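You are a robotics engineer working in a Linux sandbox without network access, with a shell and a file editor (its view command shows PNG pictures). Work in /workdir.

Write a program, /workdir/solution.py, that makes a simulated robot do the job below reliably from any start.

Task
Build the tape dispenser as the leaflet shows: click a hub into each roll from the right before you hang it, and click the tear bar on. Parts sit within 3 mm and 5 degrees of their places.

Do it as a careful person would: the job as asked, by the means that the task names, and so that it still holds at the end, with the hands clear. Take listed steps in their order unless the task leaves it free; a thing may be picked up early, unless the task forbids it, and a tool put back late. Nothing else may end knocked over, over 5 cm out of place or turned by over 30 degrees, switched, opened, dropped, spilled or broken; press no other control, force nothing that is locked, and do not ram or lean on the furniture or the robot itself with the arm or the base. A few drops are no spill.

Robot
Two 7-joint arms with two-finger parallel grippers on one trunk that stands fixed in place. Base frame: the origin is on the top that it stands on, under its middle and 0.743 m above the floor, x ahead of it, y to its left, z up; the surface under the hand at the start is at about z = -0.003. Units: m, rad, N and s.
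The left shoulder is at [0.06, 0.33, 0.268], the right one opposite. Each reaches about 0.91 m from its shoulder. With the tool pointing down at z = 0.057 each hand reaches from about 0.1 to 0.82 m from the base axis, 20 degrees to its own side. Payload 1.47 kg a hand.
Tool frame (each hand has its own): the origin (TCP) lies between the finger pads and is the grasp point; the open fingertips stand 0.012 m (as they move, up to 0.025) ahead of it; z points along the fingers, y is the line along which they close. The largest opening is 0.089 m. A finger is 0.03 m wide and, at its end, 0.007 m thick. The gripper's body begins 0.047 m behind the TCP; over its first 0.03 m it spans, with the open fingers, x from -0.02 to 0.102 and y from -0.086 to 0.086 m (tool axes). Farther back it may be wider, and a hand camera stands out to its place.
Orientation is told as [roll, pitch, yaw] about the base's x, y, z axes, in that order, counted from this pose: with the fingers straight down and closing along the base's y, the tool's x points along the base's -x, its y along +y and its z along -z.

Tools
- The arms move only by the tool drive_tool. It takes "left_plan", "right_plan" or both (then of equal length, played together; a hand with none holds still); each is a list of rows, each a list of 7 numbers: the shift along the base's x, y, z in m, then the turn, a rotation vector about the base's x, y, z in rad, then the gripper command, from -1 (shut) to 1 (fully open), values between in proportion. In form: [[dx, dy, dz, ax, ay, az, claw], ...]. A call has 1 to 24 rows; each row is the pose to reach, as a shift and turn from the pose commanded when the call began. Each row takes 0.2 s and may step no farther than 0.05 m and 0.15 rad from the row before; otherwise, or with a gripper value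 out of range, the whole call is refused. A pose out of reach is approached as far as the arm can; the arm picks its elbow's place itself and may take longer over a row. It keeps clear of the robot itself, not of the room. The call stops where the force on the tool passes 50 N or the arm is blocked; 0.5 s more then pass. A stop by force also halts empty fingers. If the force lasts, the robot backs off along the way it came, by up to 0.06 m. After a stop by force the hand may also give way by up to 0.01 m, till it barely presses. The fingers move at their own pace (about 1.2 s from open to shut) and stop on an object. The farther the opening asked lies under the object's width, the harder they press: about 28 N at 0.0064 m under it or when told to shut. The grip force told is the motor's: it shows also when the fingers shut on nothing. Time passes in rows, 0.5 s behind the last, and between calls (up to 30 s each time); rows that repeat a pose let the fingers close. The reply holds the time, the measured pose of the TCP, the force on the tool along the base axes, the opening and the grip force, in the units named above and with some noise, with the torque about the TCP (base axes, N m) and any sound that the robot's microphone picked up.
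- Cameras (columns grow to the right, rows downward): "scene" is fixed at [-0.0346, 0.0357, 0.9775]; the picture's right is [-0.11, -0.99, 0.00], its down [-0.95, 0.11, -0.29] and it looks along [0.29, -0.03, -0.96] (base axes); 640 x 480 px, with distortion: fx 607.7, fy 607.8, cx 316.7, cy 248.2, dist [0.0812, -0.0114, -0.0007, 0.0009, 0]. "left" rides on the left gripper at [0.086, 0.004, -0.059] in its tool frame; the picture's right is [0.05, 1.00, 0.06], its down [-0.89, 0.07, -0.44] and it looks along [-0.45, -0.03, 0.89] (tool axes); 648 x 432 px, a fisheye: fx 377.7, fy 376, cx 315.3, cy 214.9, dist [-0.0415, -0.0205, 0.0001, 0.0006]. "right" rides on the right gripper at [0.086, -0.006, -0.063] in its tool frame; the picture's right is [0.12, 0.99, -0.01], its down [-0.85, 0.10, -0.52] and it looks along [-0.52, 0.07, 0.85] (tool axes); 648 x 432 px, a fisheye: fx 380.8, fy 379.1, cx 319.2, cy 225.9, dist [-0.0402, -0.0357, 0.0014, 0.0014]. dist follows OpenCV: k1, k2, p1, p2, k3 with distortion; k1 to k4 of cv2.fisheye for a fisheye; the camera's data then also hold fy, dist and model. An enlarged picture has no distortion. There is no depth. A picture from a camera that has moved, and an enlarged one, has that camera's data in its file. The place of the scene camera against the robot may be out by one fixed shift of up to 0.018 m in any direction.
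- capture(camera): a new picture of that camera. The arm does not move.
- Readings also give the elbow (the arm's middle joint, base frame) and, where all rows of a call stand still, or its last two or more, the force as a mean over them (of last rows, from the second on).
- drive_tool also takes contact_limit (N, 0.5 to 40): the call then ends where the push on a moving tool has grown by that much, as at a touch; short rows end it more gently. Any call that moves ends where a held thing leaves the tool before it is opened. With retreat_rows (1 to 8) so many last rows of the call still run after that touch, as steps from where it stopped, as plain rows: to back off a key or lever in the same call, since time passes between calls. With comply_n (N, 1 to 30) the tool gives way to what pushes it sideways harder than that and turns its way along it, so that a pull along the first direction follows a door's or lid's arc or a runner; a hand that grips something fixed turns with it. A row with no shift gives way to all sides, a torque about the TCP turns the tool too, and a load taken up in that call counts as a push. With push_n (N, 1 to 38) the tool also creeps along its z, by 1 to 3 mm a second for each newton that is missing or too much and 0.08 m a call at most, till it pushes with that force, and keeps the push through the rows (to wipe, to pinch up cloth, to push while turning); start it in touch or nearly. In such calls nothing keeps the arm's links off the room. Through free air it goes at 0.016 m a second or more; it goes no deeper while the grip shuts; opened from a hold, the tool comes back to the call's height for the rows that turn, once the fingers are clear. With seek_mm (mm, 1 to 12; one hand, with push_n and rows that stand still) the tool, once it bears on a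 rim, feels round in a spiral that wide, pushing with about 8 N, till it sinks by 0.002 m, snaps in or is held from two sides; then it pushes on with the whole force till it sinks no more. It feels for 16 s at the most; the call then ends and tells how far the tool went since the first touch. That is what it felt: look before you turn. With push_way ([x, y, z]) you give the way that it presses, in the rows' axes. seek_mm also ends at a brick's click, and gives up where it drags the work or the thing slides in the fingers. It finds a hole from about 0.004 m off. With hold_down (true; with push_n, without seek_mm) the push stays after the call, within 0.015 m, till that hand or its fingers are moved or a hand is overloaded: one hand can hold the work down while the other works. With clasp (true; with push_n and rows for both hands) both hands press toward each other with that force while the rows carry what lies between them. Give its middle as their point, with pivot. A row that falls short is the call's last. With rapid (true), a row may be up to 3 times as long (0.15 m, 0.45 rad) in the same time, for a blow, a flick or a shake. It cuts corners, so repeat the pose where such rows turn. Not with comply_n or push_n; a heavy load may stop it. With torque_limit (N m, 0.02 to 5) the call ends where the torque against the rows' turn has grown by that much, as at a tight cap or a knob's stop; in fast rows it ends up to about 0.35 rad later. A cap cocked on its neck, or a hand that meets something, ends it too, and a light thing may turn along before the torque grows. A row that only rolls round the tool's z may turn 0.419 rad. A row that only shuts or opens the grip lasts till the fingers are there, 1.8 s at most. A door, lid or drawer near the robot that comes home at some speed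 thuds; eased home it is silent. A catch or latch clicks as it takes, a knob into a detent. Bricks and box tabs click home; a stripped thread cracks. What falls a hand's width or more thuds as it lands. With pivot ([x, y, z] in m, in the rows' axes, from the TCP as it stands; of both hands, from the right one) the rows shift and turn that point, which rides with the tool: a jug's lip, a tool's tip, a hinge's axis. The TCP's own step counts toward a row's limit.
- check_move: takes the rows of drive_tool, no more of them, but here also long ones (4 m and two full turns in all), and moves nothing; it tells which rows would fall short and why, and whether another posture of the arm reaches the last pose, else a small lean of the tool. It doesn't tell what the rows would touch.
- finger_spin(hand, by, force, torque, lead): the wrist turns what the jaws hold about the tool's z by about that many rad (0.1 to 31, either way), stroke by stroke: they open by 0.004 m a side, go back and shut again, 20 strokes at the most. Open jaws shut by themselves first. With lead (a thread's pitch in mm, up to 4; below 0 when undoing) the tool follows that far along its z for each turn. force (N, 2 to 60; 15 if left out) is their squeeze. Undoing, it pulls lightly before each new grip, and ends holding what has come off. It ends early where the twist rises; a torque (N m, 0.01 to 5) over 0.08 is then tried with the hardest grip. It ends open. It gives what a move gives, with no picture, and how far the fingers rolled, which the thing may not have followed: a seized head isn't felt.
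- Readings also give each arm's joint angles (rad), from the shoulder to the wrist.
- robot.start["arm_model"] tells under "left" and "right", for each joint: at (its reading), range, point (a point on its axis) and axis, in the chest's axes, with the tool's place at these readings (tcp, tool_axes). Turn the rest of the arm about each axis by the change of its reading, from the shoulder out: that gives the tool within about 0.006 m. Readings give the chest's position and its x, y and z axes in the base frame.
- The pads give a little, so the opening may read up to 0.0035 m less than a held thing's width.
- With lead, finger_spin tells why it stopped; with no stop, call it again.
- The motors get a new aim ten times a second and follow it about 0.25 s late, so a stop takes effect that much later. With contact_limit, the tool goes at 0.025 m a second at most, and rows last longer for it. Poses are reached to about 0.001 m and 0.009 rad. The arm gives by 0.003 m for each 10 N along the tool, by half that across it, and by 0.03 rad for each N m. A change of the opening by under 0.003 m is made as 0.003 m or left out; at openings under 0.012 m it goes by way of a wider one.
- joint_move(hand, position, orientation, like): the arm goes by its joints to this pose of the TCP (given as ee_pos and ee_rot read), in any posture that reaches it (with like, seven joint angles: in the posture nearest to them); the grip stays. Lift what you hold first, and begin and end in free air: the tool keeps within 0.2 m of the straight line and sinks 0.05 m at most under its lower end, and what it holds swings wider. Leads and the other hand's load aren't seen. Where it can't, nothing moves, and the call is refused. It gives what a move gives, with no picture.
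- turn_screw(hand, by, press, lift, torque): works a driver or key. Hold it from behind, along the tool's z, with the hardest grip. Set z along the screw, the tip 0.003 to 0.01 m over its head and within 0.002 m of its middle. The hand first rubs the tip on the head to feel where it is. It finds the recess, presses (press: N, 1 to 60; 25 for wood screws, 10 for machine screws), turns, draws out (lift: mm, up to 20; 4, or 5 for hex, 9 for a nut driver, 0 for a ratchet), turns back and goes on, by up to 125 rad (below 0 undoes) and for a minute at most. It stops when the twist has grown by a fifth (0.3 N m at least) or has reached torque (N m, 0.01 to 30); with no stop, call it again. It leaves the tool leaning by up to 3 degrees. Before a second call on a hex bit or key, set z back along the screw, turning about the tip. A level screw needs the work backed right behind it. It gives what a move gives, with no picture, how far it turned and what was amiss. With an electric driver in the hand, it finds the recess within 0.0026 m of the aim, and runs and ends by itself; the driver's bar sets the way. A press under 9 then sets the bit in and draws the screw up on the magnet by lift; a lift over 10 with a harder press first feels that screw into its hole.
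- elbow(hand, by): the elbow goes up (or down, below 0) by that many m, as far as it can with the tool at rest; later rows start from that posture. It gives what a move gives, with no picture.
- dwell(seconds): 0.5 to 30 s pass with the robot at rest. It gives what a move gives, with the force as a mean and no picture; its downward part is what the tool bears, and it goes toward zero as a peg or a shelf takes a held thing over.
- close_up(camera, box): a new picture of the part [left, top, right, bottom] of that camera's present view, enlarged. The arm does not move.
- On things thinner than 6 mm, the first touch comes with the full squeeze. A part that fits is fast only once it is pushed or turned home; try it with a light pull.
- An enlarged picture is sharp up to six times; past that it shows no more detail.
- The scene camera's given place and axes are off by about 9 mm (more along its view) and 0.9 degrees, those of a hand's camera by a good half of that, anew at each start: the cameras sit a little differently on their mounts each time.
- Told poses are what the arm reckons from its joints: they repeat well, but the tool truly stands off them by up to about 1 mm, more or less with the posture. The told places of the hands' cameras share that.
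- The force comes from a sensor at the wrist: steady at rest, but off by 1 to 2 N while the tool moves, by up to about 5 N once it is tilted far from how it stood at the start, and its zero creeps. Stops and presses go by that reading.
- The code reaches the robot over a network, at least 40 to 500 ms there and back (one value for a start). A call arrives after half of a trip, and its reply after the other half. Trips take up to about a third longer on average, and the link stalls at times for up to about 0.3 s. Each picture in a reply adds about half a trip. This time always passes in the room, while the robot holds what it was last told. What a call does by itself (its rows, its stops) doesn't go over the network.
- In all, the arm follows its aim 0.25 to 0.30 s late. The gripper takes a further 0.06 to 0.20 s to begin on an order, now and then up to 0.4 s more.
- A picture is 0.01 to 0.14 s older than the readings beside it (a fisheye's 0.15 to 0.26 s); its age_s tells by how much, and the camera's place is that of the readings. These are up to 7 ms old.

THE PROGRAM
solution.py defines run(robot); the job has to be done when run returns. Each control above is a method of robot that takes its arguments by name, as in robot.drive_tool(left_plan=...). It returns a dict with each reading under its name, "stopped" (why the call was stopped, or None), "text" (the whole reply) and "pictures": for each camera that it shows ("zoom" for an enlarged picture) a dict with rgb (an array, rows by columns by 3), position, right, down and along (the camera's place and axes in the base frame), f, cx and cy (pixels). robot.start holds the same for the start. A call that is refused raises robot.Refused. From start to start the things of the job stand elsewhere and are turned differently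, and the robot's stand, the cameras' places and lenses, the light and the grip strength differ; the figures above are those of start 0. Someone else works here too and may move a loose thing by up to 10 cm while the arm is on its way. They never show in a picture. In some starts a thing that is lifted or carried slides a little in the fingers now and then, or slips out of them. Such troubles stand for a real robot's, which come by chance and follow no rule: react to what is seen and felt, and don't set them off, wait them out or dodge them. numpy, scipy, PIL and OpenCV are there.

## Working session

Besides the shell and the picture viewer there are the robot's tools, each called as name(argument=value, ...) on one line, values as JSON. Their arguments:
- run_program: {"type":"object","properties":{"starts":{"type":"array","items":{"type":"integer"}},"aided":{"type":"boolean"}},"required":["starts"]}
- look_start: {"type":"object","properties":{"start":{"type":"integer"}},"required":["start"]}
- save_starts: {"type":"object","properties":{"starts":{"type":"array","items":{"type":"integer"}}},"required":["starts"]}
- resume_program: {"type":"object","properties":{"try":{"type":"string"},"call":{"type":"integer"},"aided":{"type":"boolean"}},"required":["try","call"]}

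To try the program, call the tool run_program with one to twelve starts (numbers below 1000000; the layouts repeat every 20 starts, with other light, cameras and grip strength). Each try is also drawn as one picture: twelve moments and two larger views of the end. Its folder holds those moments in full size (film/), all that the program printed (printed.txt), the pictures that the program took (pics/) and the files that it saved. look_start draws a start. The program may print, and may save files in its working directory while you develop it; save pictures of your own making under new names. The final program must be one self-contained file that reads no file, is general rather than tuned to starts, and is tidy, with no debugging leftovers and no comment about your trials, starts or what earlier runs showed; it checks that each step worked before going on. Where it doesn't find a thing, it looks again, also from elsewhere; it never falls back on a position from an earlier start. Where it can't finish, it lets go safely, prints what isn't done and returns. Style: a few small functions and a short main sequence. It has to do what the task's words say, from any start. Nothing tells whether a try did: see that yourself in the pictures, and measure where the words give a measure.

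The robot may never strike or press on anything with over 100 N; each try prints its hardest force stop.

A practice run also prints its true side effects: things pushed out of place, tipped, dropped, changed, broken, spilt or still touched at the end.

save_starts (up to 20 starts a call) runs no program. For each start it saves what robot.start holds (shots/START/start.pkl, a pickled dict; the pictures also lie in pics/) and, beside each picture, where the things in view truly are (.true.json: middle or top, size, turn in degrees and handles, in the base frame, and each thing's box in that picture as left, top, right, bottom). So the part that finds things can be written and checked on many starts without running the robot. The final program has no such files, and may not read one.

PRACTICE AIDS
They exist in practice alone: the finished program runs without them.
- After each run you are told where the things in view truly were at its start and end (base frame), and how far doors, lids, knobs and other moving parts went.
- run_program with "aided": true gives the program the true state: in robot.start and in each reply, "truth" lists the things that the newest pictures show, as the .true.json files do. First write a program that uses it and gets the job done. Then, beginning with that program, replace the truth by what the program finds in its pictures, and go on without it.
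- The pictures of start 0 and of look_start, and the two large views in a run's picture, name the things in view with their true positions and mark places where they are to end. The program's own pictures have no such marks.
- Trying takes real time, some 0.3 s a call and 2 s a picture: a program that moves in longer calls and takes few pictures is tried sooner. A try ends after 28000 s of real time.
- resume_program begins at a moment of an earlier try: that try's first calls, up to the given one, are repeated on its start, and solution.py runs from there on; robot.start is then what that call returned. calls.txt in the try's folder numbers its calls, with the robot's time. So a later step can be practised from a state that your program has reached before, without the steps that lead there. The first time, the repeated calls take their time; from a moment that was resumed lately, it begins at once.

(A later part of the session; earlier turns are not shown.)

```bash
cd /workdir; cat src/5_planning.py src/6_handling.py
```

```text
# ---------------------------------------------------------------- planning moves

GAZE = turn(Y * -0.4) @ Z   # in the tool frame: where a camera sees best, past its fingers


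def best_of(options):
    """Options are tuples that begin with their cost."""
    return min(options, key=lambda option: option[0], default=(np.inf,))


def cheapest(options):
    return best_of(options)[0]


class Planner(Bench):
    """Chooses poses that suit the arms, and ways to them that keep clear of everything."""

    def __init__(self, robot):
        super().__init__(robot)
        self.tried = []   # poses chosen in the present step
        self.vacated = []  # places that parts were taken from
        self.parks = {}

    def unease(self, hand, tool, opening=None):
        """The arm's strain, and a cost for nearing the leaflet, the wall or cupboards on it at either side."""
        x, y, z = apply(inv(self.room), np.vstack([hand.shoulder, hand.spine(tool)])).T
        before = excess(-0.23, np.maximum(x, x[0]))   # an arm that stands beside one cannot reach round it
        cupboards = norm([before, excess(0.59, abs(y)), excess(0.35, z)], axis=0)[1:].min()
        leaflet = LEAFLET.shape.distance(apply(inv(self.leaflet.pose) @ tool, gripper(89).points[::5]))
        return (hand.strain(tool, opening) + overstep(0.09 + 0.02 * hand.bumps, cupboards, 0.012)
                + overstep(abs(y).max(), 0.55, 0.1) + overstep(x.max(), 0.02, 0.02)
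                + overstep(x[-1], excess(z[-1], 0.32) - 0.12, 0.04) + overstep(0.02, leaflet, 0.005))

    def clearance(self, tool, opening, *but):
        """How near a gripper, sliding forward to this pose, comes to the table, the trays' rims and the things."""
        body = gripper(round(opening / MM)).points
        if tool[2, 2] > -0.95:
            body = np.vstack([body, body[::2] - 0.025 * Z, body[::2] - 0.05 * Z])
        points = apply(tool, body)
        floor = self.table + np.where(body[:, 2] > -0.03, 0, 0.037)
        return min((points[:, 2] - floor).min(),
                   *(thing.kind.shape.distance(apply(inv(thing.sized()), points)) - 0.012 * (thing is self.leaflet)
                     for thing in self.known(*but)))

    def cost(self, hand, tool, opening, *but):
        """How awkward it is to work at this pose, and to come down to it."""
        if tool[2, 2] > -0.6 or abs(hand.arm(tool)[2]) > 2.95:
            return np.inf
        clearance = self.clearance(tool, opening, *but) / MM
        return (max(self.unease(hand, each, opening) for each in (tool, raised(tool, 0.12)))
                + 0.5 * abs(tool[2, 1]) + 0.1 * excess(4, clearance) + 2 * excess(0.5, clearance))

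    def aloft(self, hand, tool):
        """The pose over this one at which the hand and its load clear all that is on the table."""
        load = [apply(part.sized(part.local), part.kind.shape.corners) for part in self.carried_by(hand)]
        corners = np.vstack([gripper(round(hand.opening / MM)).corners, *load])
        return raised(tool, excess(self.table + 0.135, apply(tool, corners)[:, 2].min()))

    def way(self, hand, goal):
        """Up, across and down to the goal. The way across bends where a straight one would be awkward."""
        up = self.aloft(hand, hand.aim)
        straight = hand.route([up, self.aloft(hand, goal)], 0.035, 0.12)[len(hand.route([up], 0.035, 0.12)) - 1:]
        shares = np.sin(np.linspace(0, pi, len(straight)))

        def bent(bend):
            return [pose(bend * share) @ tool for share, tool in zip(shares, straight)]

        def cost(bend):
            return 8 * norm(bend) + np.mean([self.unease(hand, tool) for tool in bent(bend)[::2]])

        bends = span(min(0.12, 0.012 * len(straight), cost(0 * X) / 8), 0.04)
        return [self.aloft(hand, tool) for tool in bent(min(grid(bends, bends, [0]), key=cost))] + [goal]

    def choose(self, options):
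        """The best of the options (cost, hand, pose, ...), counting the way there and earlier tries."""
        least, best = 25, None
        for cost, hand, tool, *rest in sorted(options, key=lambda option: option[0])[:60]:
            cost += 0.25 * sum(norm(tool - earlier) < 0.04 for earlier in self.tried) ** 2
            if cost < least - 0.1:
                first, *later = (self.unease(hand, each) for each in self.way(hand, tool))
                cost += excess(max(later), max(first, later[-1], 1))
                if cost < least:
                    least, best = cost, (hand, tool, *rest)
        if best is None:
            raise Setback("no hand gets there")
        note("chose", least, best[0].name, best[1][:3, 3], *lean_and_yaw(best[1]))
        self.tried.append(best[1])
        return best

    def vantage(self, hand, target, penalty=lambda tool: 0, heights=(0.3,)):
        """An easy pose, at one of these heights over the table, from which the hand sees the target."""
        def facing(x, y, height, yaw):
            upright = pose((x, hand.side * y, self.table + height), turn(Z * yaw) @ DOWN)
            lean = swing(upright[:3, :3] @ GAZE, target - (upright @ hand.mount)[:3, 3])
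            return pose(upright[:3, 3], turn(0.8 * lean) @ upright[:3, :3])

        def cost(tool):
            seen = apply(inv(tool), target) - hand.mount[:3, 3]
            return (self.unease(hand, tool) + 2 * norm(seen) + 4 * tool[2, 3] + 0.1 * norm(tool - hand.aim)
                    + 3 * excess(norm(swing(seen, GAZE)), 0.2) + penalty(tool))

        places = grid(span(0.16, 0.05) + 0.34, span(0.36, 0.07) + 0.22, heights, np.arange(8) * pi / 4)
        return self.choose([(cost(tool), hand, tool) for tool in (facing(*place) for place in places)])[1]

    def park(self, hand, work, always=False):
        """Takes a hand to its own side, looking at the base, if it is in the way of the other's work."""
        swept = np.vstack([hand.mate.spine(tool) for tool in hand.mate.route(work, 0.1, 0.6)])

        def intrusion(tool, margin=0.25):
            aside = hand.side * (inv(self.room) @ tool)[1, 3]
            gaps = cdist(hand.spine(tool), swept).min(1)
            return 15 * excess(margin, gaps).sum() + overstep(0.2, gaps.min(), 0.02) + 10 * excess(margin - 0.07, aside)

        if intrusion(hand.aim, 0.22) or always and norm(hand.aim - self.parks.get(hand, 0)) > 0.05:
            self.parks[hand] = self.vantage(hand, self.base.pose[:3, 3] + 0.04 * Z, intrusion, (0.22, 0.38))
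            hand.sweep(self.way(hand, self.parks[hand]))

    def travel(self, hand, goal, then=(), watched=False):
        way = self.way(hand, goal)
        self.park(hand.mate, [*way, *then], watched)
        hand.sweep(way)

    def seatings(self, hand, part, hold, opening, seat):
        """Options for setting a part into a seat, with the tool at the pose hold in the part's frame."""
        if seat is None:
            return [(0,)]
        return [(self.cost(hand, alike @ hold, opening, part), hand, alike @ hold, alike) for alike in part.alikes(seat)]

    def prospect(self, hand, part, grip, seat):
        """The cost of all that follows once this hand has the part in this grip."""
        hold = grip.tool(part.scale)
        if grip.then:
            return grip.cost + 2 + cheapest(self.passings(hand.mate, part, grip, hold, seat))
        return grip.cost + cheapest(self.seatings(hand, part, hold, grip.opening(part.scale), seat))

    def takings(self, hand, part, seat=None):
        """Options for getting a part into this hand, each with the cost of setting it in afterwards."""
        if part.carrier is not None:
            return [(0, part.grip)] * ((part.carrier is hand) != part.grip.passes % 2)
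        options, alikes = [], part.alikes()
        for grip in part.kind.grips:
            picker, hold, opening = (hand, hand.mate)[grip.passes % 2], grip.tool(part.scale), grip.opening(part.scale)
            tools = [alike @ hold for alike in alikes if (alike @ hold)[2, 2] < -0.6]
            if tools:
                cost = (self.prospect(picker, part, grip, seat)
                        + 6 * any(self.carried_by(each) for each in (self.hands if grip.then else [picker]))
                        + 4 * excess(-picker.side * (inv(self.room) @ part.pose)[1, 3], 0.05))
                options += [(cost + self.cost(picker, tool, opening, part) + 2.5 * abs(tool[2, 1]), picker, tool, part, grip)
                            for tool in tools]
        return options

    def passings(self, hand, part, grip, hold, seat):
        """Options (cost, grip) for this hand to take over a part from the other's grip, at the pose hold."""
        options, other = [], gripper(round(grip.width * part.scale) + 4)
        for own in grip.then:
            points = apply(inv(hold) @ own.tool(part.scale), gripper(round(own.opening(part.scale) / MM)).points)
            options.append((0.5 * excess(8, other.distance(points) / MM) + self.prospect(hand, part, own, seat), own))
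        return options

    def free_spot(self, part):
        """The tool's pose for setting a held part down clear of all things and of their holders."""
        hand, things = part.carrier, self.known(part, self.leaflet)
        taken = np.array([thing.pose[:2, 3] for thing in things] + self.vacated)
        radii = np.array([thing.kind.shape.radius for thing in things] + [0.04] * len(self.vacated))
        tools = [pose((x, hand.side * y, self.table + 0.03), turn(Z * yaw) @ DOWN)
                 for x, y, yaw in grid(span(0.18, 0.03) + 0.33, span(0.3, 0.03) + 0.15, (1.2, 2.8, 4.4))]
        return min(tools, key=lambda tool: self.cost(hand, tool, WIDE_OPEN, part)
                   + overstep(radii + part.kind.shape.radius, norm(taken - tool[:2, 3], axis=1), 0.02))

    def meet(self, part, other, penalty=lambda place: 0):
        """Holds a part out over the table's middle, with the other tool at this pose in its frame."""
        hand, own = part.carrier, inv(part.local)
        down, leftward = direction(own[:3, 2] + other[:3, 2]), direction(other[:3, 2] - own[:3, 2]) * hand.side
        level = np.array([np.cross(down, leftward), leftward, -down])

        def cost(place):
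            held = self.carried_by(hand) + self.carried_by(hand.mate)
            return penalty(place) + sum(
                max(self.unease(each, tool), self.unease(each, tool @ BACK))
                + 100 * excess(0.008, self.clearance(tool, WIDE_OPEN, *held))
                for each, tool in ((hand, place @ own), (hand.mate, place @ other)))

        places = [pose((x, self.base.pose[1, 3] + y, self.table + 0.21), turn(Z * yaw) @ turn(Y * pitch) @ level)
                  for x, y, pitch, yaw in grid((0.36, 0.3, 0.42), (0, -0.06, 0.06), span(0.85, 0.4), (0, 0.3, -0.3))]
        *_, place = self.choose([(cost(place), hand, place @ own @ BACK, place) for place in places])
        self.travel(hand, place @ own @ BACK)
        hand.mate.sweep(self.way(hand.mate, place @ other @ BACK))
        hand.go(place @ own)
        hand.mate.go(place @ other, step=0.02)

    def withdraw(self):
        """Takes the hands away from each other and up from the table."""
        close = norm((self.left.aim - self.right.aim)[:3, 3]) < 0.16
        for hand in sorted(self.hands, key=lambda hand: len(self.carried_by(hand))):
            if close or hand.aim[2, 3] < 0.12 and not self.carried_by(hand):
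                hand.move(hand.aim @ BACK, step=0.02)
        for hand in self.hands:
            if norm(self.aloft(hand, hand.aim) - hand.aim) > 0.005:
                hand.move(self.aloft(hand, hand.aim))


# ---------------------------------------------------------------- handling

class Worker(Planner):
    """Keeps track of the parts, takes them up and sets them down."""

    def survey(self):
        """Calibrates the cameras, finds the things on the table and reads the leaflet."""
        views, shift = [], -0.015 * (len(self.tried) % 4) * X
        self.tried.append(pose(shift))
        for hand in sorted(self.hands, key=lambda hand: hand.side * hand.pose[1, 3]):
            hand.sweep([raised(hand.aim, excess(0.3, hand.aim[2, 3]))])
            for x, y, pitch in ((0.36, 0.04, 0.05), (0.31, 0.12, 0.4), (0.36, 0.26, 0.4)):
                hand.sweep([pose(shift + (x, hand.side * y, 0.3), turn(Y * pitch) @ turn(Z * hand.side * y) @ DOWN)])
                views.append(hand.photo())
            calibrate(hand, views[-3:])
        self.find_leaflet(views)
        self.measure_kit(views, self.find_base(views, np.arange(0, 2 * pi, 0.07), (0.96, 1.04), 0.03))
        for hand in self.hands:
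            self.travel(hand, self.vantage(hand, apply(self.room, np.array([-0.26, 0.27 * hand.side, 0]))))
            views.append(hand.photo())
        for kind in dict.fromkeys(part.kind for part in self.parts):
            self.find(kind, views, (0.31, 0), (0.29, 0.56))
        return self.read_leaflet(views)

    def look_round(self, place):
        """Pictures of a place on the table from two sides."""
        hand, views = self.left if (inv(self.room) @ pose(place))[1, 3] > 0 else self.right, []
        if self.carried_by(hand):
            hand = hand.mate
        for _ in range(2):
            before = (hand.aim @ hand.mount)[:3, 3]
            self.travel(hand, self.vantage(hand, place, lambda tool: 20 * excess(0.12, norm((tool @ hand.mount)[:3, 3] - before))))
            views.append(hand.photo())
        return views

    def seek(self, kind):
        """The parts of a kind that are not built in. Looks for missing ones, ever farther afield."""
        places = [part.last_place * (1, 1, 0) for part in self.spare(kind) if part.pose is None and part.last_place is not None]
        places += list(apply(self.room, grid((-0.26, -0.42, -0.12), (0.27, -0.27, 0), [0])))
        for place in places:
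            if all(part.pose is not None for part in self.spare(kind)):
                break
            views = self.look_round(place)
            for part in self.known(self.base, self.leaflet):
                if part.carrier is None and norm(part.pose[:2, 3] - place[:2]) < 0.15 and not self.scrutinise(part, views):
                    part.lose()
            for each in dict.fromkeys([kind] + [part.kind for part in self.parts]):
                self.find(each, views, place, (0.22, 0.22))
        parts = [part for part in self.spare(kind) if part.pose is not None]
        if not parts:
            raise Setback(f"no {kind.name} is to be found")
        return ([part for part in parts if part.carrier is not None]
                or [part for part in parts if norm((part.pose - self.base.pose)[:2, 3]) < 0.1] or parts)

    def seek_base(self):
        """Finds the base after it has been moved; gives the pictures taken of it."""
        self.withdraw()
        views, was = self.look_round(self.base.pose[:3, 3]), self.base.pose
        self.base.update(self.find_base(views, np.arctan2(was[1, 0], was[0, 0]) + span(0.8, 0.07), [self.base.scale]))
        return views + [views[-1].hand.portrait(self.base)]

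    def check_hold(self, part, views):
        """Sees how a part sits in the fingers now, for it may have slid or dropped out."""
        tool, views = part.carrier.pose, sorted(views, key=lambda view: view.hand is part.carrier)
        turns = [(tool @ pose(axes=turn(Y * angle)) @ part.sized(part.local))[:3, :3] for angle in span(0.8, 0.04)]
        spots = apply(tool, part.local[:3, 3] + grid(span(0.022, 0.002), [0], span(0.022, 0.002)))
        slid = [rigid(trial) for _, trial in search(views, part.kind, turns, spots, 0.002, 3)]
        same, other = (self.best_fit(part, [self.guess(part, trial) for trial in trials], views)
                       for trials in ([part.pose], slid + [raised(part.pose, -0.006)]))
        score, place = other if other[0] > same[0] + 0.1 else same
        note("hold", part.name, same[0], other[0], (inv(tool) @ place - part.local)[:3, 3] * 1000, rotvec(rigid(inv(tool) @ place)[:3, :3] @ part.local[:3, :3].T), (inv(tool) @ place)[:3, 3] * 1000)
        if part.carrier.opening < 0.003 or score < FOUND * (0.35 if part.kind is HUB else 0.7):
            part.grip = None
            raise Setback(f"the {part.name} is not in the hand as it should be")
        part.update(place)

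    def sight(self, part, views):
        """Brings the pose of a part up to date, or finds that it has been moved."""
        if part.carrier in self.hands:
            self.check_hold(part, views)
        elif not self.confirm(part, views):
            if part is self.base:
                self.seek_base()
            else:
                part.lose()
            raise Setback(f"the {part.name} is not where it was")

    def grasp(self, hand, part, grip):
        """Brings the open fingers down round a part, from just clear of it, and closes them."""
        hold = grip.tool(part.scale)
        hand.settle(part.pose @ part.standoff(grip, 0.004))
        hand.move(part.pose @ hold, step=0.004, contact_limit=6)
        if norm((hand.pose - part.pose @ hold)[:3, 3]) > 0.004:
            hand.move(part.pose @ part.standoff(grip, 0.012), step=0.01)
            raise Setback(f"something is in the way of the {part.name}")
        hand.jaws(0)
        if abs(hand.opening + MM - grip.width * self.unit) > 0.004:
            hand.jaws(max(grip.opening(part.scale), hand.opening + 0.006))
            raise Setback(f"the {part.name} is not between the fingers")
        local = inv(hand.pose) @ part.pose
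        squared = turn(swing(local[:3, :3] @ grip.closing, Y)) @ local[:3, :3]
        part.put(hand.pose @ pose(local[:3, 3] * (1, 0, 1), squared), hand)
        part.grip = grip

    def pick(self, options):
        """Takes up a part in the best of these ways, looking at it twice on the way down."""
        hand, tool, part, grip = self.choose(options)
        part.put(tool @ inv(grip.tool(part.scale)))
        for other in self.carried_by(hand):
            self.put_back(other)
        hand.jaws(grip.opening(part.scale))
        above = self.aloft(hand, part.pose @ part.standoff(grip, 0.012))
        _, aside = best_of((self.unease(hand, above @ pose(0.06 * way)) + cost, pose(0.06 * way))
                           for cost, way in ((0, Y), (0, -Y), (0.3, X), (0.6, 0 * X)))
        self.travel(hand, above @ aside, then=[tool])
        views = [hand.portrait(part)]
        self.sight(part, views)
        hand.go(above)
        hand.go(part.pose @ part.standoff(grip, 0.012), contact_limit=12)
        self.sight(part, views + [hand.portrait(part)])
        self.grasp(hand, part, grip)
        part.source = hand.pose
        self.vacated.append(part.pose[:2, 3])
        hand.go(raised(hand.aim, 0.025), step=0.01)
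        return part

    def hand_over(self, part, seat):
        giver, taker = part.carrier, part.carrier.mate
        for other in self.carried_by(taker):
            self.put_back(other)
        _, grip = best_of(self.passings(taker, part, part.grip, inv(part.local), seat))
        taker.jaws(grip.opening(part.scale))
        self.meet(part, part.standoff(grip, 0.025))
        views = [giver.portrait(part), taker.portrait(part)]
        self.sight(part, views)
        self.compare([part], views)
        self.grasp(taker, part, grip)
        part.source = None
        giver.jaws(giver.opening + 0.008)
        self.withdraw()

    def take(self, kind, hands, seat=None):
        """Gets a part of this kind into one of these hands, in a grip that is fit for setting it in."""
        parts = self.seek(kind)
        part = parts[0]
        if part.carrier is None:
            part = self.pick([option for each in product(hands, parts) for option in self.takings(*each, seat)])
        while part.grip.then:
            self.hand_over(part, seat)
        return part

    def put_back(self, part):
        """Sets a part down gently, if possible where it was taken from."""
        hand, low = part.carrier, self.free_spot(part) if part.source is None else part.source
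        self.travel(hand, raised(low, 0.05))
        hand.move(raised(low, -0.02), step=0.003, contact_limit=5)
        hand.jaws(hand.opening + 0.01)
        part.lose()
        self.withdraw()

    def recover(self, afresh=False):
        """Notes what has been dropped, and sets down what is held amiss. Afresh, forgets where the loose parts lie."""
        for hand in self.hands:
            for part in self.carried_by(hand):
                hand.jaws(0)
                if hand.opening < 0.003:
                    part.lose()
                    hand.jaws(WIDE_OPEN)
        self.withdraw()
        for part in self.parts:
            if part.carrier in self.hands and part.grip is None:
                self.put_back(part)
            elif afresh and part.carrier is None and part.pose is not None:
                part.lose()
```

```bash
cd /workdir; cat src/7_job.py src/dbg.py; ls runs | tail -12
```

```text
# ---------------------------------------------------------------- building

class Builder(Worker):
    """Joins the parts."""

    def seat(self, place):
        return pose(np.array(place) * self.unit)

    def look_at(self, hand, target, part):
        """Pictures of a part and what it goes into, from both cameras; this hand's comes last."""
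        middle = (2 * target.pose + part.pose)[:3, 3] / 3
        return [each.photo(middle, target.kind.shape.radius + 0.04) for each in (hand.mate, hand)]

    def check_fingers(self, part):
        """Fingers that stand out far beside a roll would catch a side plate: it has to be gripped anew."""
        if part.kind in WITH_HUB.values() and part.grip in BY_RIM and abs(part.local[0, 3]) > 0.006:
            part.grip = replace(part.grip, then=BY_FACES + RELAY)
            raise Setback(f"the {part.name} has slid in the fingers")

    def insert(self, part, target, seat, outward):
        """Lines a held part up with its seat on the target, and slides it in by feel."""
        hand, hover = part.carrier, part.kind.entry * self.unit + 0.005

        def tool(out):
            return target.pose @ pose(outward * out) @ seat @ inv(part.local)

        def short():
            return (inv(target.pose) @ part.pose - seat)[:3, 3] @ outward

        for _ in range(4):
            views = self.look_at(hand, target, part)
            self.sight(target, views)
            if target is self.base:
                self.align(views[0])
            self.sight(part, views)
            self.compare([target, part], views)
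            self.check_fingers(part)
            off = inv(hand.pose) @ tool(hover + 0.01)
            note("off", off[:3, 3] * 1000, rotvec(off[:3, :3]))
            if norm(off[:3, 3]) < 0.003 and norm(rotvec(off[:3, :3])) < 0.05:
                break
            hand.go(tool(max(short(), hover + 0.01)), step=0.02)
            hand.go(tool(hover + 0.01), step=0.005, contact_limit=8)
        hand.snapped = False
        hand.settle(tool(hover))
        hand.move(tool(-0.002), step=0.002, contact_limit=8)
        note("SHORT", part.name, (inv(target.pose) @ part.pose - seat)[:3, 3] * 1000)
        for feeling in ({}, {"seek_mm": 3.5}):
            if short() > part.kind.guided * MM:
                hand.drive([hand.aim] * 4, push_n=10, push_way=(target.pose[:3, :3] @ -outward).tolist(), **feeling)
                hand.aim = hand.pose
                note("SOUGHT", part.name, (inv(target.pose) @ part.pose - seat)[:3, 3] * 1000, feeling)
        if short() > part.kind.guided * MM:
            hand.move(tool(hover + 0.01), step=0.005)
            part.misses += 1
            if part.misses % 3 == 0:
                part.grip = None
            raise Setback(f"the {part.name} does not go into its place")

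    def press(self, part, target, outward):
        """Presses a part home, harder and harder, till it clicks or something slips; then eases off."""
        hand, limit = part.carrier, 40 if target is self.base or part.misses > 1 else 36
        out, zero, hardest = target.pose[:3, :3] @ outward, hand.read("ft_force"), 0

        def push():
            return (hand.read("ft_force") - zero) @ out

        for _ in range(30):
            step, hardest = pose(-out * min(3, (44 - push()) / 3.5) * MM), max(hardest, push())
            note("P", push(), (inv(target.pose) @ hand.pose)[:3, 3] @ outward * 1000)
            if hand.snapped or not hardest - 3 < push() < limit or not hand.drive([step @ hand.aim] * 2):
                break
        note("CLICK", hand.snapped, push(), float(hand.mate.read("grasp_force")))
        for _ in range(4):
            if push() > 2.5:
                hand.relax()
        return hand.snapped

    def press_on_face(self, part, target, outward, face, straddle):
        """Lets go of a part and presses it home with the fingers, set this far apart, on its face."""
        hand, out = part.carrier, target.pose[:3, :3] @ outward
        tips = apply(inv(part.local), grid((-0.015, 0.015), [0], [fingertip(straddle)]))
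        hand.jaws(hand.opening + 0.011)
        clear = pose(out * (face * self.unit + 0.006 - (tips @ outward).min())) @ hand.pose
        hand.go(clear, step=0.005)
        hand.jaws(straddle)
        if self.press(part, target, outward):
            hand.move(pose(out * 0.012) @ clear, step=0.005)
        return hand.snapped

    def inspect(self, part):
        """Checks that a part that was let go of sits in its seat on the base."""
        views, seat = self.look_at(self.nearest(part, self.hands), self.base, part), part.local
        if not self.confirm(self.base, views):
            views = self.seek_base()
        self.align(views[0])
        seated = agreement(self.compare([self.base], views)[part])
        elsewhere = agreement(self.compare([self.base, part], views)[part])
        off = inv(seat) @ part.local
        askew = norm(swing(X, off[:3, 0]) if part.kind.round else rotvec(off[:3, :3]))
        amiss = norm(off[:3, 3]) > 3 * MM or askew > np.radians(5)
        note("INSPECT", part.name, seated, elsewhere, off[:3, 3] * 1000, np.degrees(askew))
        if max(seated, elsewhere) < 0.8 * FOUND or amiss and elsewhere > seated + 0.1:
            part.put(part.pose)
            raise Setback(f"the {part.name} does not sit in its place")
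        part.local = seat

    def set_in(self, kind, seat):
        """Takes a part of this kind to its seat on the base, and lets go of it there."""
        part = self.take(kind, self.hands, self.base.pose @ seat)
        hand = part.carrier
        _, tool, seat = self.choose(
            self.seatings(hand, part, inv(part.local), hand.opening + 0.01, self.base.pose @ seat))
        seat = inv(self.base.pose) @ seat
        self.travel(hand, self.aloft(hand, tool), then=[tool], watched=True)
        self.insert(part, self.base, seat, Z)
        fast = kind is not BAR or self.press(part, self.base, Z) or self.press_on_face(part, self.base, Z, BAR_TOP, 0.007)
        hand.jaws(part.grip.width * self.unit + 0.01)
        part.put(self.base.pose @ seat, self.base if fast else None)
        if not fast:
            raise Setback(f"the {part.name} has not clicked")
        hand.move(hand.aim @ BACK, step=0.02)
        hand.jaws(WIDE_OPEN)
        return part

    def fill(self, kind, place):
        """Sees to it that a part of this kind sits at this place. The bar's proof is its click."""
        seat = self.seat(place)
        there = [part for part in self.carried_by(self.base) if norm((part.local - seat)[:3, 3]) < 0.01]
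        part = there[0] if there else self.set_in(kind, seat)
        if kind is not BAR:
            self.inspect(part)

    def click_hub_into(self, kind, place):
        """Holds a roll in the hand that will hang it at this place, and presses a hub in with the other."""
        (roll,), hubs, seat = self.seek(kind), self.seek(HUB), self.base.pose @ self.seat(place)
        if roll.carrier is None and roll.pose[:3, 0] @ self.room[:3, 1] < 0:
            roll.put(roll.pose @ HALF_TURN)
        ways = {hand: best_of(option for hub in hubs for option in self.takings(hand, hub)) for hand in self.hands}
        hand = min(self.hands, key=lambda hand: ways[hand][0] + cheapest(self.takings(hand.mate, roll, seat)))
        if ways[hand][0] < np.inf and ways[hand][-1].then:
            self.take(HUB, [hand])
        self.take(kind, [hand.mate], seat)
        hub = self.take(HUB, [hand])
        if roll.carrier is None:
            raise Setback("both hands were needed for the hub")
        facing = pose(axes=turn(X * 2.6 * hand.side * np.sign(roll.local[0, 0])))
        start = self.seat((HUB_HOME + 9, 0, 0)) @ facing
        self.meet(hub, inv(pose(X * 0.05) @ start) @ inv(roll.local), lambda place: 10 * excess(0.3, place[2, 0]))
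        self.insert(hub, roll, start, X)
        if not self.press_on_face(hub, roll, X, HUB_FLANGE, 0.016):
            hand.jaws(0)
            hub.grip, hub.misses = BY_PIN[0], hub.misses + 1
            self.sight(roll, [hand.mate.portrait(roll)])
            hub.put(roll.pose @ self.seat((HUB_HOME, 0, 0)) @ facing, hand)
            hand.move(pose(roll.pose[:3, 0] * 0.05) @ hand.aim, step=0.005)
            roll.local = roll.local @ HALF_TURN
            raise Setback("the hub does not click in from this side")
        self.parts.remove(hub)
        roll.kind = WITH_HUB[kind]
        self.withdraw()
        hand.jaws(WIDE_OPEN)

    def attempt(self, step, *arguments):
        """Does a step, and after a setback goes on from whatever state things are in."""
        self.tried = []
        for count in range(TRIES):
            try:
                if count and self.room is not None:
                    self.recover(afresh=count % 4 == 0)
                return step(*arguments)
            except (Setback, self.left.robot.Refused) as setback:
                print(f"Setback: {setback}.")
        raise Setback("too many setbacks")

    def finish(self):
        """Sets down whatever is still held, and takes the hands clear."""
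        for part in self.parts:
            part.grip = None
        self.recover()
        for hand in self.hands:
            self.park(hand, [hand.mate.aim], always=True)


def run(robot):
    builder = Builder(robot)
    steps = [("the survey and all after it",)]
    try:
        rolls = builder.attempt(builder.survey)
        steps = [(f"side plate {k + 1}", builder.fill, PLATE, (x, SLOT_Y, 27.5)) for k, x in enumerate(SLOTS)]
        steps += [("guide roller", builder.fill, ROLLER, (0, FORK_Y, 22.2)),
                  ("tear bar", builder.fill, BAR, (0, PIN_Y, 14.5))]
        for roll, x in zip(rolls, (-45.8, 40.8)):
            steps += [(f"hub of the {roll.name}", builder.click_hub_into, roll, (x, SLOT_Y, 51)),
                      (roll.name, builder.fill, WITH_HUB[roll], (x, SLOT_Y, 51))]
        while steps:
            note("STEP", steps[0][0])
            builder.attempt(*steps[0][1:])
            steps.pop(0)
        print("The tape dispenser is built.")
    except Setback:
        print("Not done:", ", ".join(step[0] for step in steps))
    if builder.room is not None:
        with suppress(Setback):
            builder.attempt(builder.finish)


# ================= development only
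import pickle, time, traceback
LOGF = []; KEYS = set()
T0 = time.time()
def fmt(v):
    if isinstance(v, (float, np.floating)): return f"{round(float(v), 3 if abs(v) < 1 else 2 if abs(v) < 10 else 1):g}"
    if isinstance(v, (np.ndarray, list, tuple)): return "[" + " ".join(fmt(x) for x in v) + "]"
    return str(v)
def note(*a): LOGF.append(" ".join(fmt(v) for v in a).replace(".000 ", " ").replace(".000]", "]"))
class Spy:
    def __init__(s, robot): s.r = robot; s.start = robot.start; s.Refused = robot.Refused; s.n = 0
    def __getattr__(s, name):
        def call(**k):
            s.n += 1
            rep = getattr(s.r, name)(**k)
            if name == "drive_tool":
                h = "left" if "left_plan" in k else "right"
                extra = [l[:150] for l in rep["text"].splitlines() if not l.startswith(("t:", "left_", "right_", "chest", "left joints", "right joints", "head"))]
                new = set(rep) - KEYS; KEYS.update(new)
                if new: note('KEYS', str({k: rep[k] for k in new if k not in ('text', 'pictures')})[:600])
                note(f"  #{s.n}", h[0], rep["t"], np.array(rep[h + "_ee_pos"]) * 1000, rep[h + "_ee_rot"], "F", str(rep[h + "_ft_force"]), "w", rep[h + "_width"] * 1000,
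                     "q", str(np.round(rep[h + "_joint angles"], 1).tolist()), {a: b for a, b in k.items() if "plan" not in a} or "", *extra)
            elif name == "elbow": note(f"  #{s.n} elbow", k["hand"], rep[k["hand"] + "_elbow"])
            return rep
        return call
VIEWS = []
_init = View.__init__
def _spy_init(self, picture, hand):
    _init(self, picture, hand)
    self.index = len(VIEWS)
    state = [(p.name, [k.shape for k in [BASE,LEAFLET,PLATE,ROLLER,BAR,HUB,YELLOW,SILVER,*WITH_HUB.values()]].index(p.kind.shape), p.scale, p.pose, p.carrier and p.carrier.name) for p in [BENCH[0].base, BENCH[0].leaflet, *BENCH[0].parts]] if BENCH else None
    VIEWS.append(dict(pic={k: v for k, v in picture.items() if k != "rgb"}, hand=hand.name, told=hand.told_mount, mount=hand.mount, opening=hand.opening, state=state, balance=hand.balance, room=BENCH[0].room, grippers=self.grippers, call=getattr(hand.robot, "n", 0)))
    note("  view", self.index, hand.name)
View.__init__ = _spy_init
BENCH = []
_binit = Bench.__init__
def _spy_bench(self, robot): _binit(self, robot); BENCH[:] = [self]
Bench.__init__ = _spy_bench
_run, _print = run, print
def print(*a): note("PRINT", *a); _print(*a)
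def run(robot):
    try: _run(Spy(robot))
    except Exception as e: note(traceback.format_exc()); _print('EXC', repr(e)[:200])
    finally:
        for p in [BENCH[0].base, *BENCH[0].parts] if BENCH else []:
            if p.pose is not None: note("END", p.name, p.pose[:3, 3] * 1000, p.pose[:3, 0], p.scale)
        open("log.txt", "w").write("\n".join(LOGF) + "\n"); pickle.dump(VIEWS, open("views.pkl", "wb"))
        _print("real", round(time.time() - T0), "cpu", round(time.process_time()))
034_start106
034_start109
034_start112
034_start116
035_start123
035_start124
035_start127
035_start128
035_start129
035_start132
035_start136
035_start139
```

```bash
cd /workdir; cat src/1_shapes.py
```

```text
"""Builds the tape dispenser as its leaflet shows.

Parts are found by laying models of their edges over the hand cameras' pictures, again just
before each grip and each insertion. Poses are 4x4 matrices in m. The parts' own measures are
in mm at nominal size; the kit's true size is measured on its base.
"""
from contextlib import suppress
from copy import copy
from dataclasses import dataclass, replace
from functools import lru_cache
from itertools import product

import cv2
import numpy as np
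from numpy import pi
from numpy.linalg import inv, norm
from scipy.spatial import Delaunay
from scipy.spatial.distance import cdist
from scipy.spatial.transform import Rotation

MM = 0.001
X, Y, Z = np.eye(3)
DOWN = np.diag([-1.0, 1.0, -1.0])
SIDES = 1, -1
WIDE_OPEN = 0.089
TRIES = 12


class Setback(Exception):
    """A step did not work; it may be tried again after a new look."""


# ---------------------------------------------------------------- geometry

def turn(vector):
    return Rotation.from_rotvec(vector).as_matrix()


def rotvec(matrix):
    return Rotation.from_matrix(matrix).as_rotvec()


def wrap(angle):
    return (angle + pi) % (2 * pi) - pi


def pose(place=(0, 0, 0), axes=np.eye(3)):
    matrix = np.eye(4)
    matrix[:3, :3], matrix[:3, 3] = axes, place
    return matrix


def apply(matrix, points):
    return points @ matrix[:3, :3].T + matrix[:3, 3]


BACK, HALF_TURN = pose(-0.07 * Z), pose(axes=turn(pi * Z))


def raised(matrix, height):
    return pose(Z * height) @ matrix


def rigid(matrix):
    """A pose without the size that it may include."""
    return matrix @ pose(axes=np.eye(3) / norm(matrix[:3, 0]))


def direction(vector):
    return vector / max(norm(vector), 1e-9)


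def excess(value, limit):
    return np.maximum(0, value - limit)


def overstep(value, limit, unit):
    """A cost that grows steeply once the value is past its limit."""
    return np.sum((excess(value, limit) / unit) ** 2)


def swing(start, end):
    """Rotation vector of the shortest turn from one direction to another."""
    axis = np.cross(start, end)
    return direction(axis) * np.arctan2(norm(axis), start @ end)


def lean_and_yaw(tool):
    lean = swing(-Z, tool[:3, 2])
    ahead = -turn(-lean) @ tool[:3, 0]
    return lean, np.arctan2(ahead[1], ahead[0])


def grid(*spans):
    return np.stack(np.meshgrid(*spans), -1).reshape(-1, len(spans))


def span(reach, step):
    return np.arange(-int(reach / step), int(reach / step) + 1) * step


# ---------------------------------------------------------------- models

def loft(rings):
    """Corners and outward triangles of the closed skin over a stack of flat rings."""
    rings = np.array(rings, float)
    levels, count, _ = rings.shape
    this = np.arange(count)
    after = (this + 1) % count
    band = np.r_[np.c_[this, after, after + count], np.c_[this, after + count, this + count]]
    faces = np.vstack([band + level * count for level in range(levels - 1)])
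    if np.allclose(rings[0], rings[-1]):
        faces %= (levels - 1) * count
    else:
        flat = np.float32(np.delete(rings[0], np.ptp(rings[0], axis=0).argmin(), 1))
        cap = np.sort([face for face in Delaunay(flat).simplices
                       if cv2.pointPolygonTest(flat, flat[face].mean(0).tolist(), False) > 0])
        faces = np.vstack([faces, cap[:, ::-1], cap + (levels - 1) * count])
    corners = rings.reshape(-1, 3)
    return corners, faces if np.linalg.det(corners[faces]).sum() > 0 else faces[:, ::-1]


def prism(outline, axis, start, end):
    return loft([np.insert(np.array(outline, float), axis, level, 1) for level in (start, end)])


def lathe(profile, axis=0, centre=(0, 0), sides=32):
    angles = np.arange(sides) * 2 * pi / sides
    circle = np.c_[np.cos(angles), np.sin(angles)]
    return loft([np.insert(radius * circle + centre, axis, level, 1) for level, radius in profile])


def oblong(half_u, half_v, radius=0, centre=(0, 0)):
    arc = np.linspace(0, pi / 2, 5 if radius else 1)
    return np.vstack([np.c_[u * (half_u - radius) + radius * np.cos(arc + k * pi / 2),
                            v * (half_v - radius) + radius * np.sin(arc + k * pi / 2)]
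                      for k, (u, v) in enumerate([(1, 1), (-1, 1), (-1, -1), (1, -1)])]) + centre


def mirrored(half, middle=0):
    return [(middle + u, v) for u, v in half] + [(middle - u, v) for u, v in half[::-1]]


class Shape:
    """A union of solids, with points strung along its edges. Its trim has another colour."""

    def __init__(self, solids, spacing=1.5, trim=()):
        last_plain = sum(len(corners) for corners, _ in solids)
        solids = [*solids, *trim]
        firsts = np.cumsum([0] + [len(corners) for corners, _ in solids])
        faces = np.vstack([own + first for (_, own), first in zip(solids, firsts)])
        self.corners = np.vstack([corners for corners, _ in solids]) * MM
        self.boxes = [(corners.min(0) * MM, corners.max(0) * MM) for corners, _ in solids]
        self.radius = norm(self.corners, axis=1).max()
        self.triangles = self.corners[faces]
        normals = np.cross(*(self.triangles[:, k] - self.triangles[:, 0] for k in (1, 2)))
        normals /= norm(normals, axis=1, keepdims=True) + 1e-18
        owner = {(face[k - 1], face[k]): i for i, face in enumerate(faces) for k in range(3)}
        rows, in_trim, run = [], [], 0
        for (a, b), left in owner.items():
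            right = owner.get((b, a), left)
            if a < b and normals[left] @ normals[right] < 0.9999:
                edge = self.corners[b] - self.corners[a]
                count, run = divmod(run + norm(edge) / (spacing * MM), 1)
                rows += [(self.corners[a] + edge * (k + 0.5) / count, edge / norm(edge),
                          normals[left], normals[right]) for k in range(int(count))]
                in_trim += [a >= last_plain] * int(count)
        self.points, self.ways, self.left, self.right = np.array(rows).transpose(1, 0, 2)
        self.trim = np.array(in_trim)
        self.sharp = (self.left * self.right).sum(1) < 0.8

    def distance(self, points):
        """Roughly how near the nearest of the points comes, up to 0.02 m; below 0 inside."""
        points = points[norm(points, axis=1) < self.radius + 0.02]
        return min(np.maximum(low - points, points - high).max(1).min(initial=0.02)
                   for low, high in self.boxes)


def fingertip(opening):
    """How far the fingertips stand ahead of the TCP; they swing on 55 mm links."""
    return np.sqrt(0.0547 ** 2 - (opening / 2 - 0.0095) ** 2) - 0.030


@lru_cache(maxsize=None)
def gripper(opening_mm):
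    """The room that fingers, palm, camera and wrist take up, in the tool frame."""
    half, tip = opening_mm / 2, fingertip(opening_mm * MM) / MM
    solids = [prism(oblong(20, 50), 2, -77, -47), prism(oblong(19, 20, 0, (87, 0)), 2, -85, -45),
              prism(oblong(39, 60), 2, -150, -77), prism(oblong(10, 17, 0, (-46, 0)), 2, -128, -77),
              prism(oblong(45, 45), 2, -290, -150)]
    link = [(half + 1, tip - 40), (half + 19, tip - 40), (62 + half * 0.55, -60), (half / 3, -60)]
    for side in (1, -1):
        solids += [prism(oblong(15.5, 4, 0, (0, side * (half + 4))), 2, tip - 45, tip),
                   prism(oblong(9, 3.5, 0, (0, side * (half + 11))), 2, tip - 45, tip - 13),
                   prism(np.array(link) * (side, 1), 0, -18, 18)]
    return Shape(solids, 4)


@dataclass(eq=False)
class Grip:
    """A way to hold a part, in the part's frame."""
    closing: np.ndarray
    approach: np.ndarray
    tips: tuple          # the point between the fingertips
    width: float
    gap: float = 5       # room left by each finger on the way in
    cost: float = 0
    then: tuple = ()     # if it is unfit for setting the part in: the other hand's grips for taking over

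    @property
    def passes(self):
        return 1 + self.then[0].passes if self.then else 0

    def spun(self, angle):
        closing, approach, tips = np.array([self.closing, self.approach, self.tips]) @ turn(X * angle)
        return replace(self, closing=closing, approach=approach, tips=tips)

    def tool(self, scale):
        place = np.array(self.tips) * MM * scale - self.approach * fingertip(self.width * MM * scale)
        return pose(place, np.c_[np.cross(self.closing, self.approach), self.closing, self.approach])

    def opening(self, scale):
        return min(WIDE_OPEN, (self.width * scale + 2 * self.gap) * MM)


def tilted(*grips, least=-0.75, most=0.75, rise=0):
    """The grips, each also with the hand leaning away from its camera's side, or toward it (below 0).
    With rise, the leaning fingers reach no deeper than upright ones."""
    return tuple(replace(grip, approach=turn(grip.closing * tilt) @ grip.approach,
                         tips=grip.tips - grip.approach * rise * abs(np.sin(tilt)),
                         cost=grip.cost + abs(tilt) + tilt ** 2)
                 for grip in grips for tilt in np.arange(least, most + 0.1, 0.25))


@dataclass(eq=False)
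class Kind:
    """A sort of part. Its frame is that of the built dispenser: x right, y back, z up."""
    name: str
    shape: Shape
    colour: str
    ups: tuple = (Z,)         # the axes that can point up while it lies about
    cradles: tuple = ()       # heights over the table at which its tray or its seat holds it level
    round: bool = False       # alike all round x
    reversible: bool = False  # alike after half a turn about z
    entry: float = 0          # how far it slides into its seat
    guided: float = 6.5       # how near its seat it has to come to be sure of it
    grips: tuple = ()
    trim: str = "any"         # the colour of its trim


FINGERTIPS = Kind("fingertips", Shape(
    [prism(outline, 1, side * inner, side * outer) for side in (1, -1)
     for outline, inner, outer in [(oblong(14.7, 21, 2.9, (0.7, -11.2)), 44.5, 47.3),
                                   (oblong(14.7, 26, 4.1, (0.7, -13.7)), 47.3, 52.4)]], 1), "black")
FINGER_ROOTS = Shape([prism(outline, 1, side * inner, side * 60) for side in (1, -1)
                      for outline, inner in [(oblong(16, 25, 0, (0, -26)), 51.5),
                                             (oblong(19, 12, 0, (0, -38)), 43)]], 10)

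SLOTS = (-64.45, -22.15, 22.15, 64.45)
SLOT_Y, FORK_Y, PIN_Y, BASE_HEIGHT = 38.2, -32.2, -73.4, 18
FORK = mirrored([(12, 0), (12, 30.3), (7.5, 30.3), (4.6, 25.5), (4.6, 18.2)], FORK_Y)
BASE = Kind("base", Shape(
    [prism(oblong(90, 90, 8), 2, -BASE_HEIGHT, 0)]
    + [prism(oblong(4.3, 30.35, 0, (x, SLOT_Y)), 2, 0, 0.01) for x in SLOTS]
    + [prism(FORK, 0, x - 2.9, x + 2.9) for x in (-74.4, 74.4)], 3,
    [lathe([(0, 2.9), (11.3, 2.9), (12.3, 1.9)], 2, (x, PIN_Y), 16) for x in (-60.3, 60.3)]), "dark")
LEAFLET = Kind("leaflet", Shape([prism(oblong(210, 147.3), 2, -2, 0)], 6), "grey")

PLATE_OUTLINE = mirrored([(28, -37.5), (30, -34.5), (30, -26.4), (40.1, -26.4), (40.1, 18.5),
                          (20.4, 37.5), (9, 37.5), (5.6, 31.9), (5.6, 18.2)])
PLATE_GRIPS = tilted(*[Grip(Y, -Z, (x, 0, -12), 80, cost=abs(x) / 20) for x in (0, 7, -7)],
                     Grip(X, -Z, (0, 0, 8), 8, cost=1.5))
PLATE = Kind(
    "side plate", Shape([prism(PLATE_OUTLINE, 0, -4, 4)]), "red", (Z, X), reversible=True, entry=11,
    grips=(*PLATE_GRIPS, *[Grip(Y, side * X, (side * 2.8, 0, -8), 80, then=PLATE_GRIPS) for side in SIDES]))
ROLLER = Kind(
    "guide roller", Shape([lathe([(-80.8, 4), (-69.3, 4), (-69.3, 8.07), (69.3, 8.07), (69.3, 4),
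                                  (80.8, 4)], sides=24)], 2),
    "grey", cradles=(14, 32), round=True, reversible=True, entry=12,
    grips=tilted(Grip(Y, -Z, (0, 0, -13), 16), Grip(Y, -Z, (0, 0, -6.5), 16, cost=0.5), rise=13))
BAR_TOP = 9.2
BAR_GRIPS = tilted(Grip(Y, -Z, (0, 0, -11), 18), rise=13)
BAR = Kind(
    "tear bar", Shape([prism(oblong(75.2, 8.8, 3.5), 2, -14.5, BAR_TOP)], 2,
                      [prism(oblong(68.2, 1.2), 2, BAR_TOP, 14.3)]),
    "blue", (Z, Y), reversible=True, entry=12, trim="grey",
    grips=BAR_GRIPS + tilted(*[Grip(Z, side * Y, (end * 44, side * 7, 0), 29, then=BAR_GRIPS)
                               for side, end in product(SIDES, SIDES)], rise=13))

HUB_PROFILE = np.array([(-28.3, 5.05), (-14.1, 5.05), (-14.1, 13), (-10, 15.75), (10, 15.75),
                        (10, 21.4), (15.2, 21.4), (15.2, 5.05), (28.3, 5.05)])
HUB_FLANGE = 15.2
HUB_HOME = 2.5   # from a roll's middle to its hub's
HUB_GRIPS = (tilted(Grip(-Y, -Z, (22, 0, -10), 43), least=-0.5, most=0)
             + tilted(Grip(Y, -Z, (22, 0, -10), 43, cost=0.5), least=0, most=0.5))
BY_PIN = tuple(replace(grip, tips=(32, 0, -10), width=10, cost=grip.cost + 4) for grip in HUB_GRIPS)
HUB = Kind(
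    "hub", Shape([lathe(HUB_PROFILE)], 1),
    "grey", (turn(Y * 0.275) @ Z, turn(Y * -0.89) @ Z), (11,), round=True, entry=28,
    grips=(*HUB_GRIPS, *BY_PIN,
           *[Grip(side * Y, -Z, (-14, 0, -9), 31.5, then=HUB_GRIPS).spun(pi * 7 / 9) for side in SIDES]))

TAPE, CORE = (lathe([(-12.5, inner), (-12.5, outer), (12.5, outer), (12.5, inner), (-12.5, inner)], sides=40)
              for inner, outer in ((18.4, 40), (16.4, 18.1)))
BY_RIM = tuple(replace(grip, tips=12 * grip.approach + 2 * X) for grip in
               tilted(Grip(-Y, -Z, 0, 80), least=-0.25) + tilted(Grip(Y, -Z, 0, 80, cost=0.7)))
BY_FACES = tuple(Grip(side * X, -Z, (0, 0, 23.5), 25, cost=0.5).spun(pi * 5 / 6) for side in SIDES)
RELAY = tuple(replace(grip, then=BY_RIM) for grip in BY_FACES)


def roll_grips(by_faces):
    """A roll that lies flat is lifted along its axis, and taken over by its faces."""
    flat = [Grip(side * Y, face * X, (face * 8, 0, 0), 80, then=by_faces) for side, face in product(SIDES, SIDES)]
    return *BY_RIM, *by_faces, *[grip.spun(pi * 5 / 6) for grip in flat]


YELLOW, SILVER = (Kind(name, Shape([TAPE], 1.5, [CORE]), colour, (Z, X), round=True, entry=55, guided=12,
                       grips=roll_grips(RELAY))
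                  for name, colour in (("yellow roll", "yellow"), ("silver roll", "grey")))
WITH_HUB = {kind: replace(kind, shape=Shape([TAPE], 1.5, [CORE, lathe(HUB_PROFILE + (HUB_HOME, 0))]),
                          ups=(Z, turn(Y * 1.21) @ Z, turn(Y * -1.09) @ Z), cradles=(29,),
                          grips=roll_grips(BY_FACES + RELAY))
            for kind in (YELLOW, SILVER)}


class Part:
    def __init__(self, kind):
        self.kind, self.name, self.scale = kind, kind.name, 1.0
        self.carrier = None   # the hand that holds it, or the base once it is set in
        self.local = None     # its pose on its carrier or else in the room; None while unknown
        self.grip = None
        self.source = None    # the tool's pose when it was taken up
        self.last_place = None
        self.misses = 0       # how often it did not go into its place

    @property
    def pose(self):
        return self.local if self.carrier is None else self.carrier.pose @ self.local

    def put(self, place, carrier=None):
        self.carrier, self.local = carrier, place if carrier is None else inv(carrier.pose) @ place

    def update(self, place):
        """Takes over a refined pose; a round part keeps its turn about its own axis."""
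        place, axes = rigid(place), self.pose[:3, :3]
        if self.kind.round:
            place[:3, :3] = turn(swing(axes[:, 0], place[:3, 0])) @ axes
        self.put(place, self.carrier)

    def lose(self):
        self.last_place = self.pose[:3, 3]
        self.put(None)

    def sized(self, place=None):
        return (self.pose if place is None else place) @ pose(axes=np.eye(3) * self.scale)

    def skin(self):
        return apply(self.sized(), self.kind.shape.triangles)

    def standoff(self, grip, gap):
        """The tool's pose, in the part's frame, with the fingertips this far short of the part."""
        hold = grip.tool(self.scale)
        nearest = apply(self.sized(inv(hold)), self.kind.shape.corners)[:, 2].min()
        return hold @ pose(Z * (nearest - gap - fingertip(grip.opening(self.scale))))

    def turned_round(self):
        """Its pose after half a turn about the upright axis through the middle of its body."""
        middle, up = pose(np.mean(self.kind.shape.boxes[0], 0)), np.eye(3)[abs(self.pose[2, :3]).argmax()]
        return self.pose @ middle @ pose(axes=turn(pi * up)) @ inv(middle)

    def alikes(self, place=None):
        """The poses in which the part looks just the same."""
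        place = self.pose if place is None else place
        level = np.arctan2(-place[2, 1], place[2, 2])
        rolls = level + np.arange(36) * pi / 18 if self.kind.round else [0]
        return [place @ pose(axes=turn(X * roll) @ turn(Z * flip))
                for roll in rolls for flip in (0, pi)[:1 + self.kind.reversible]]
```

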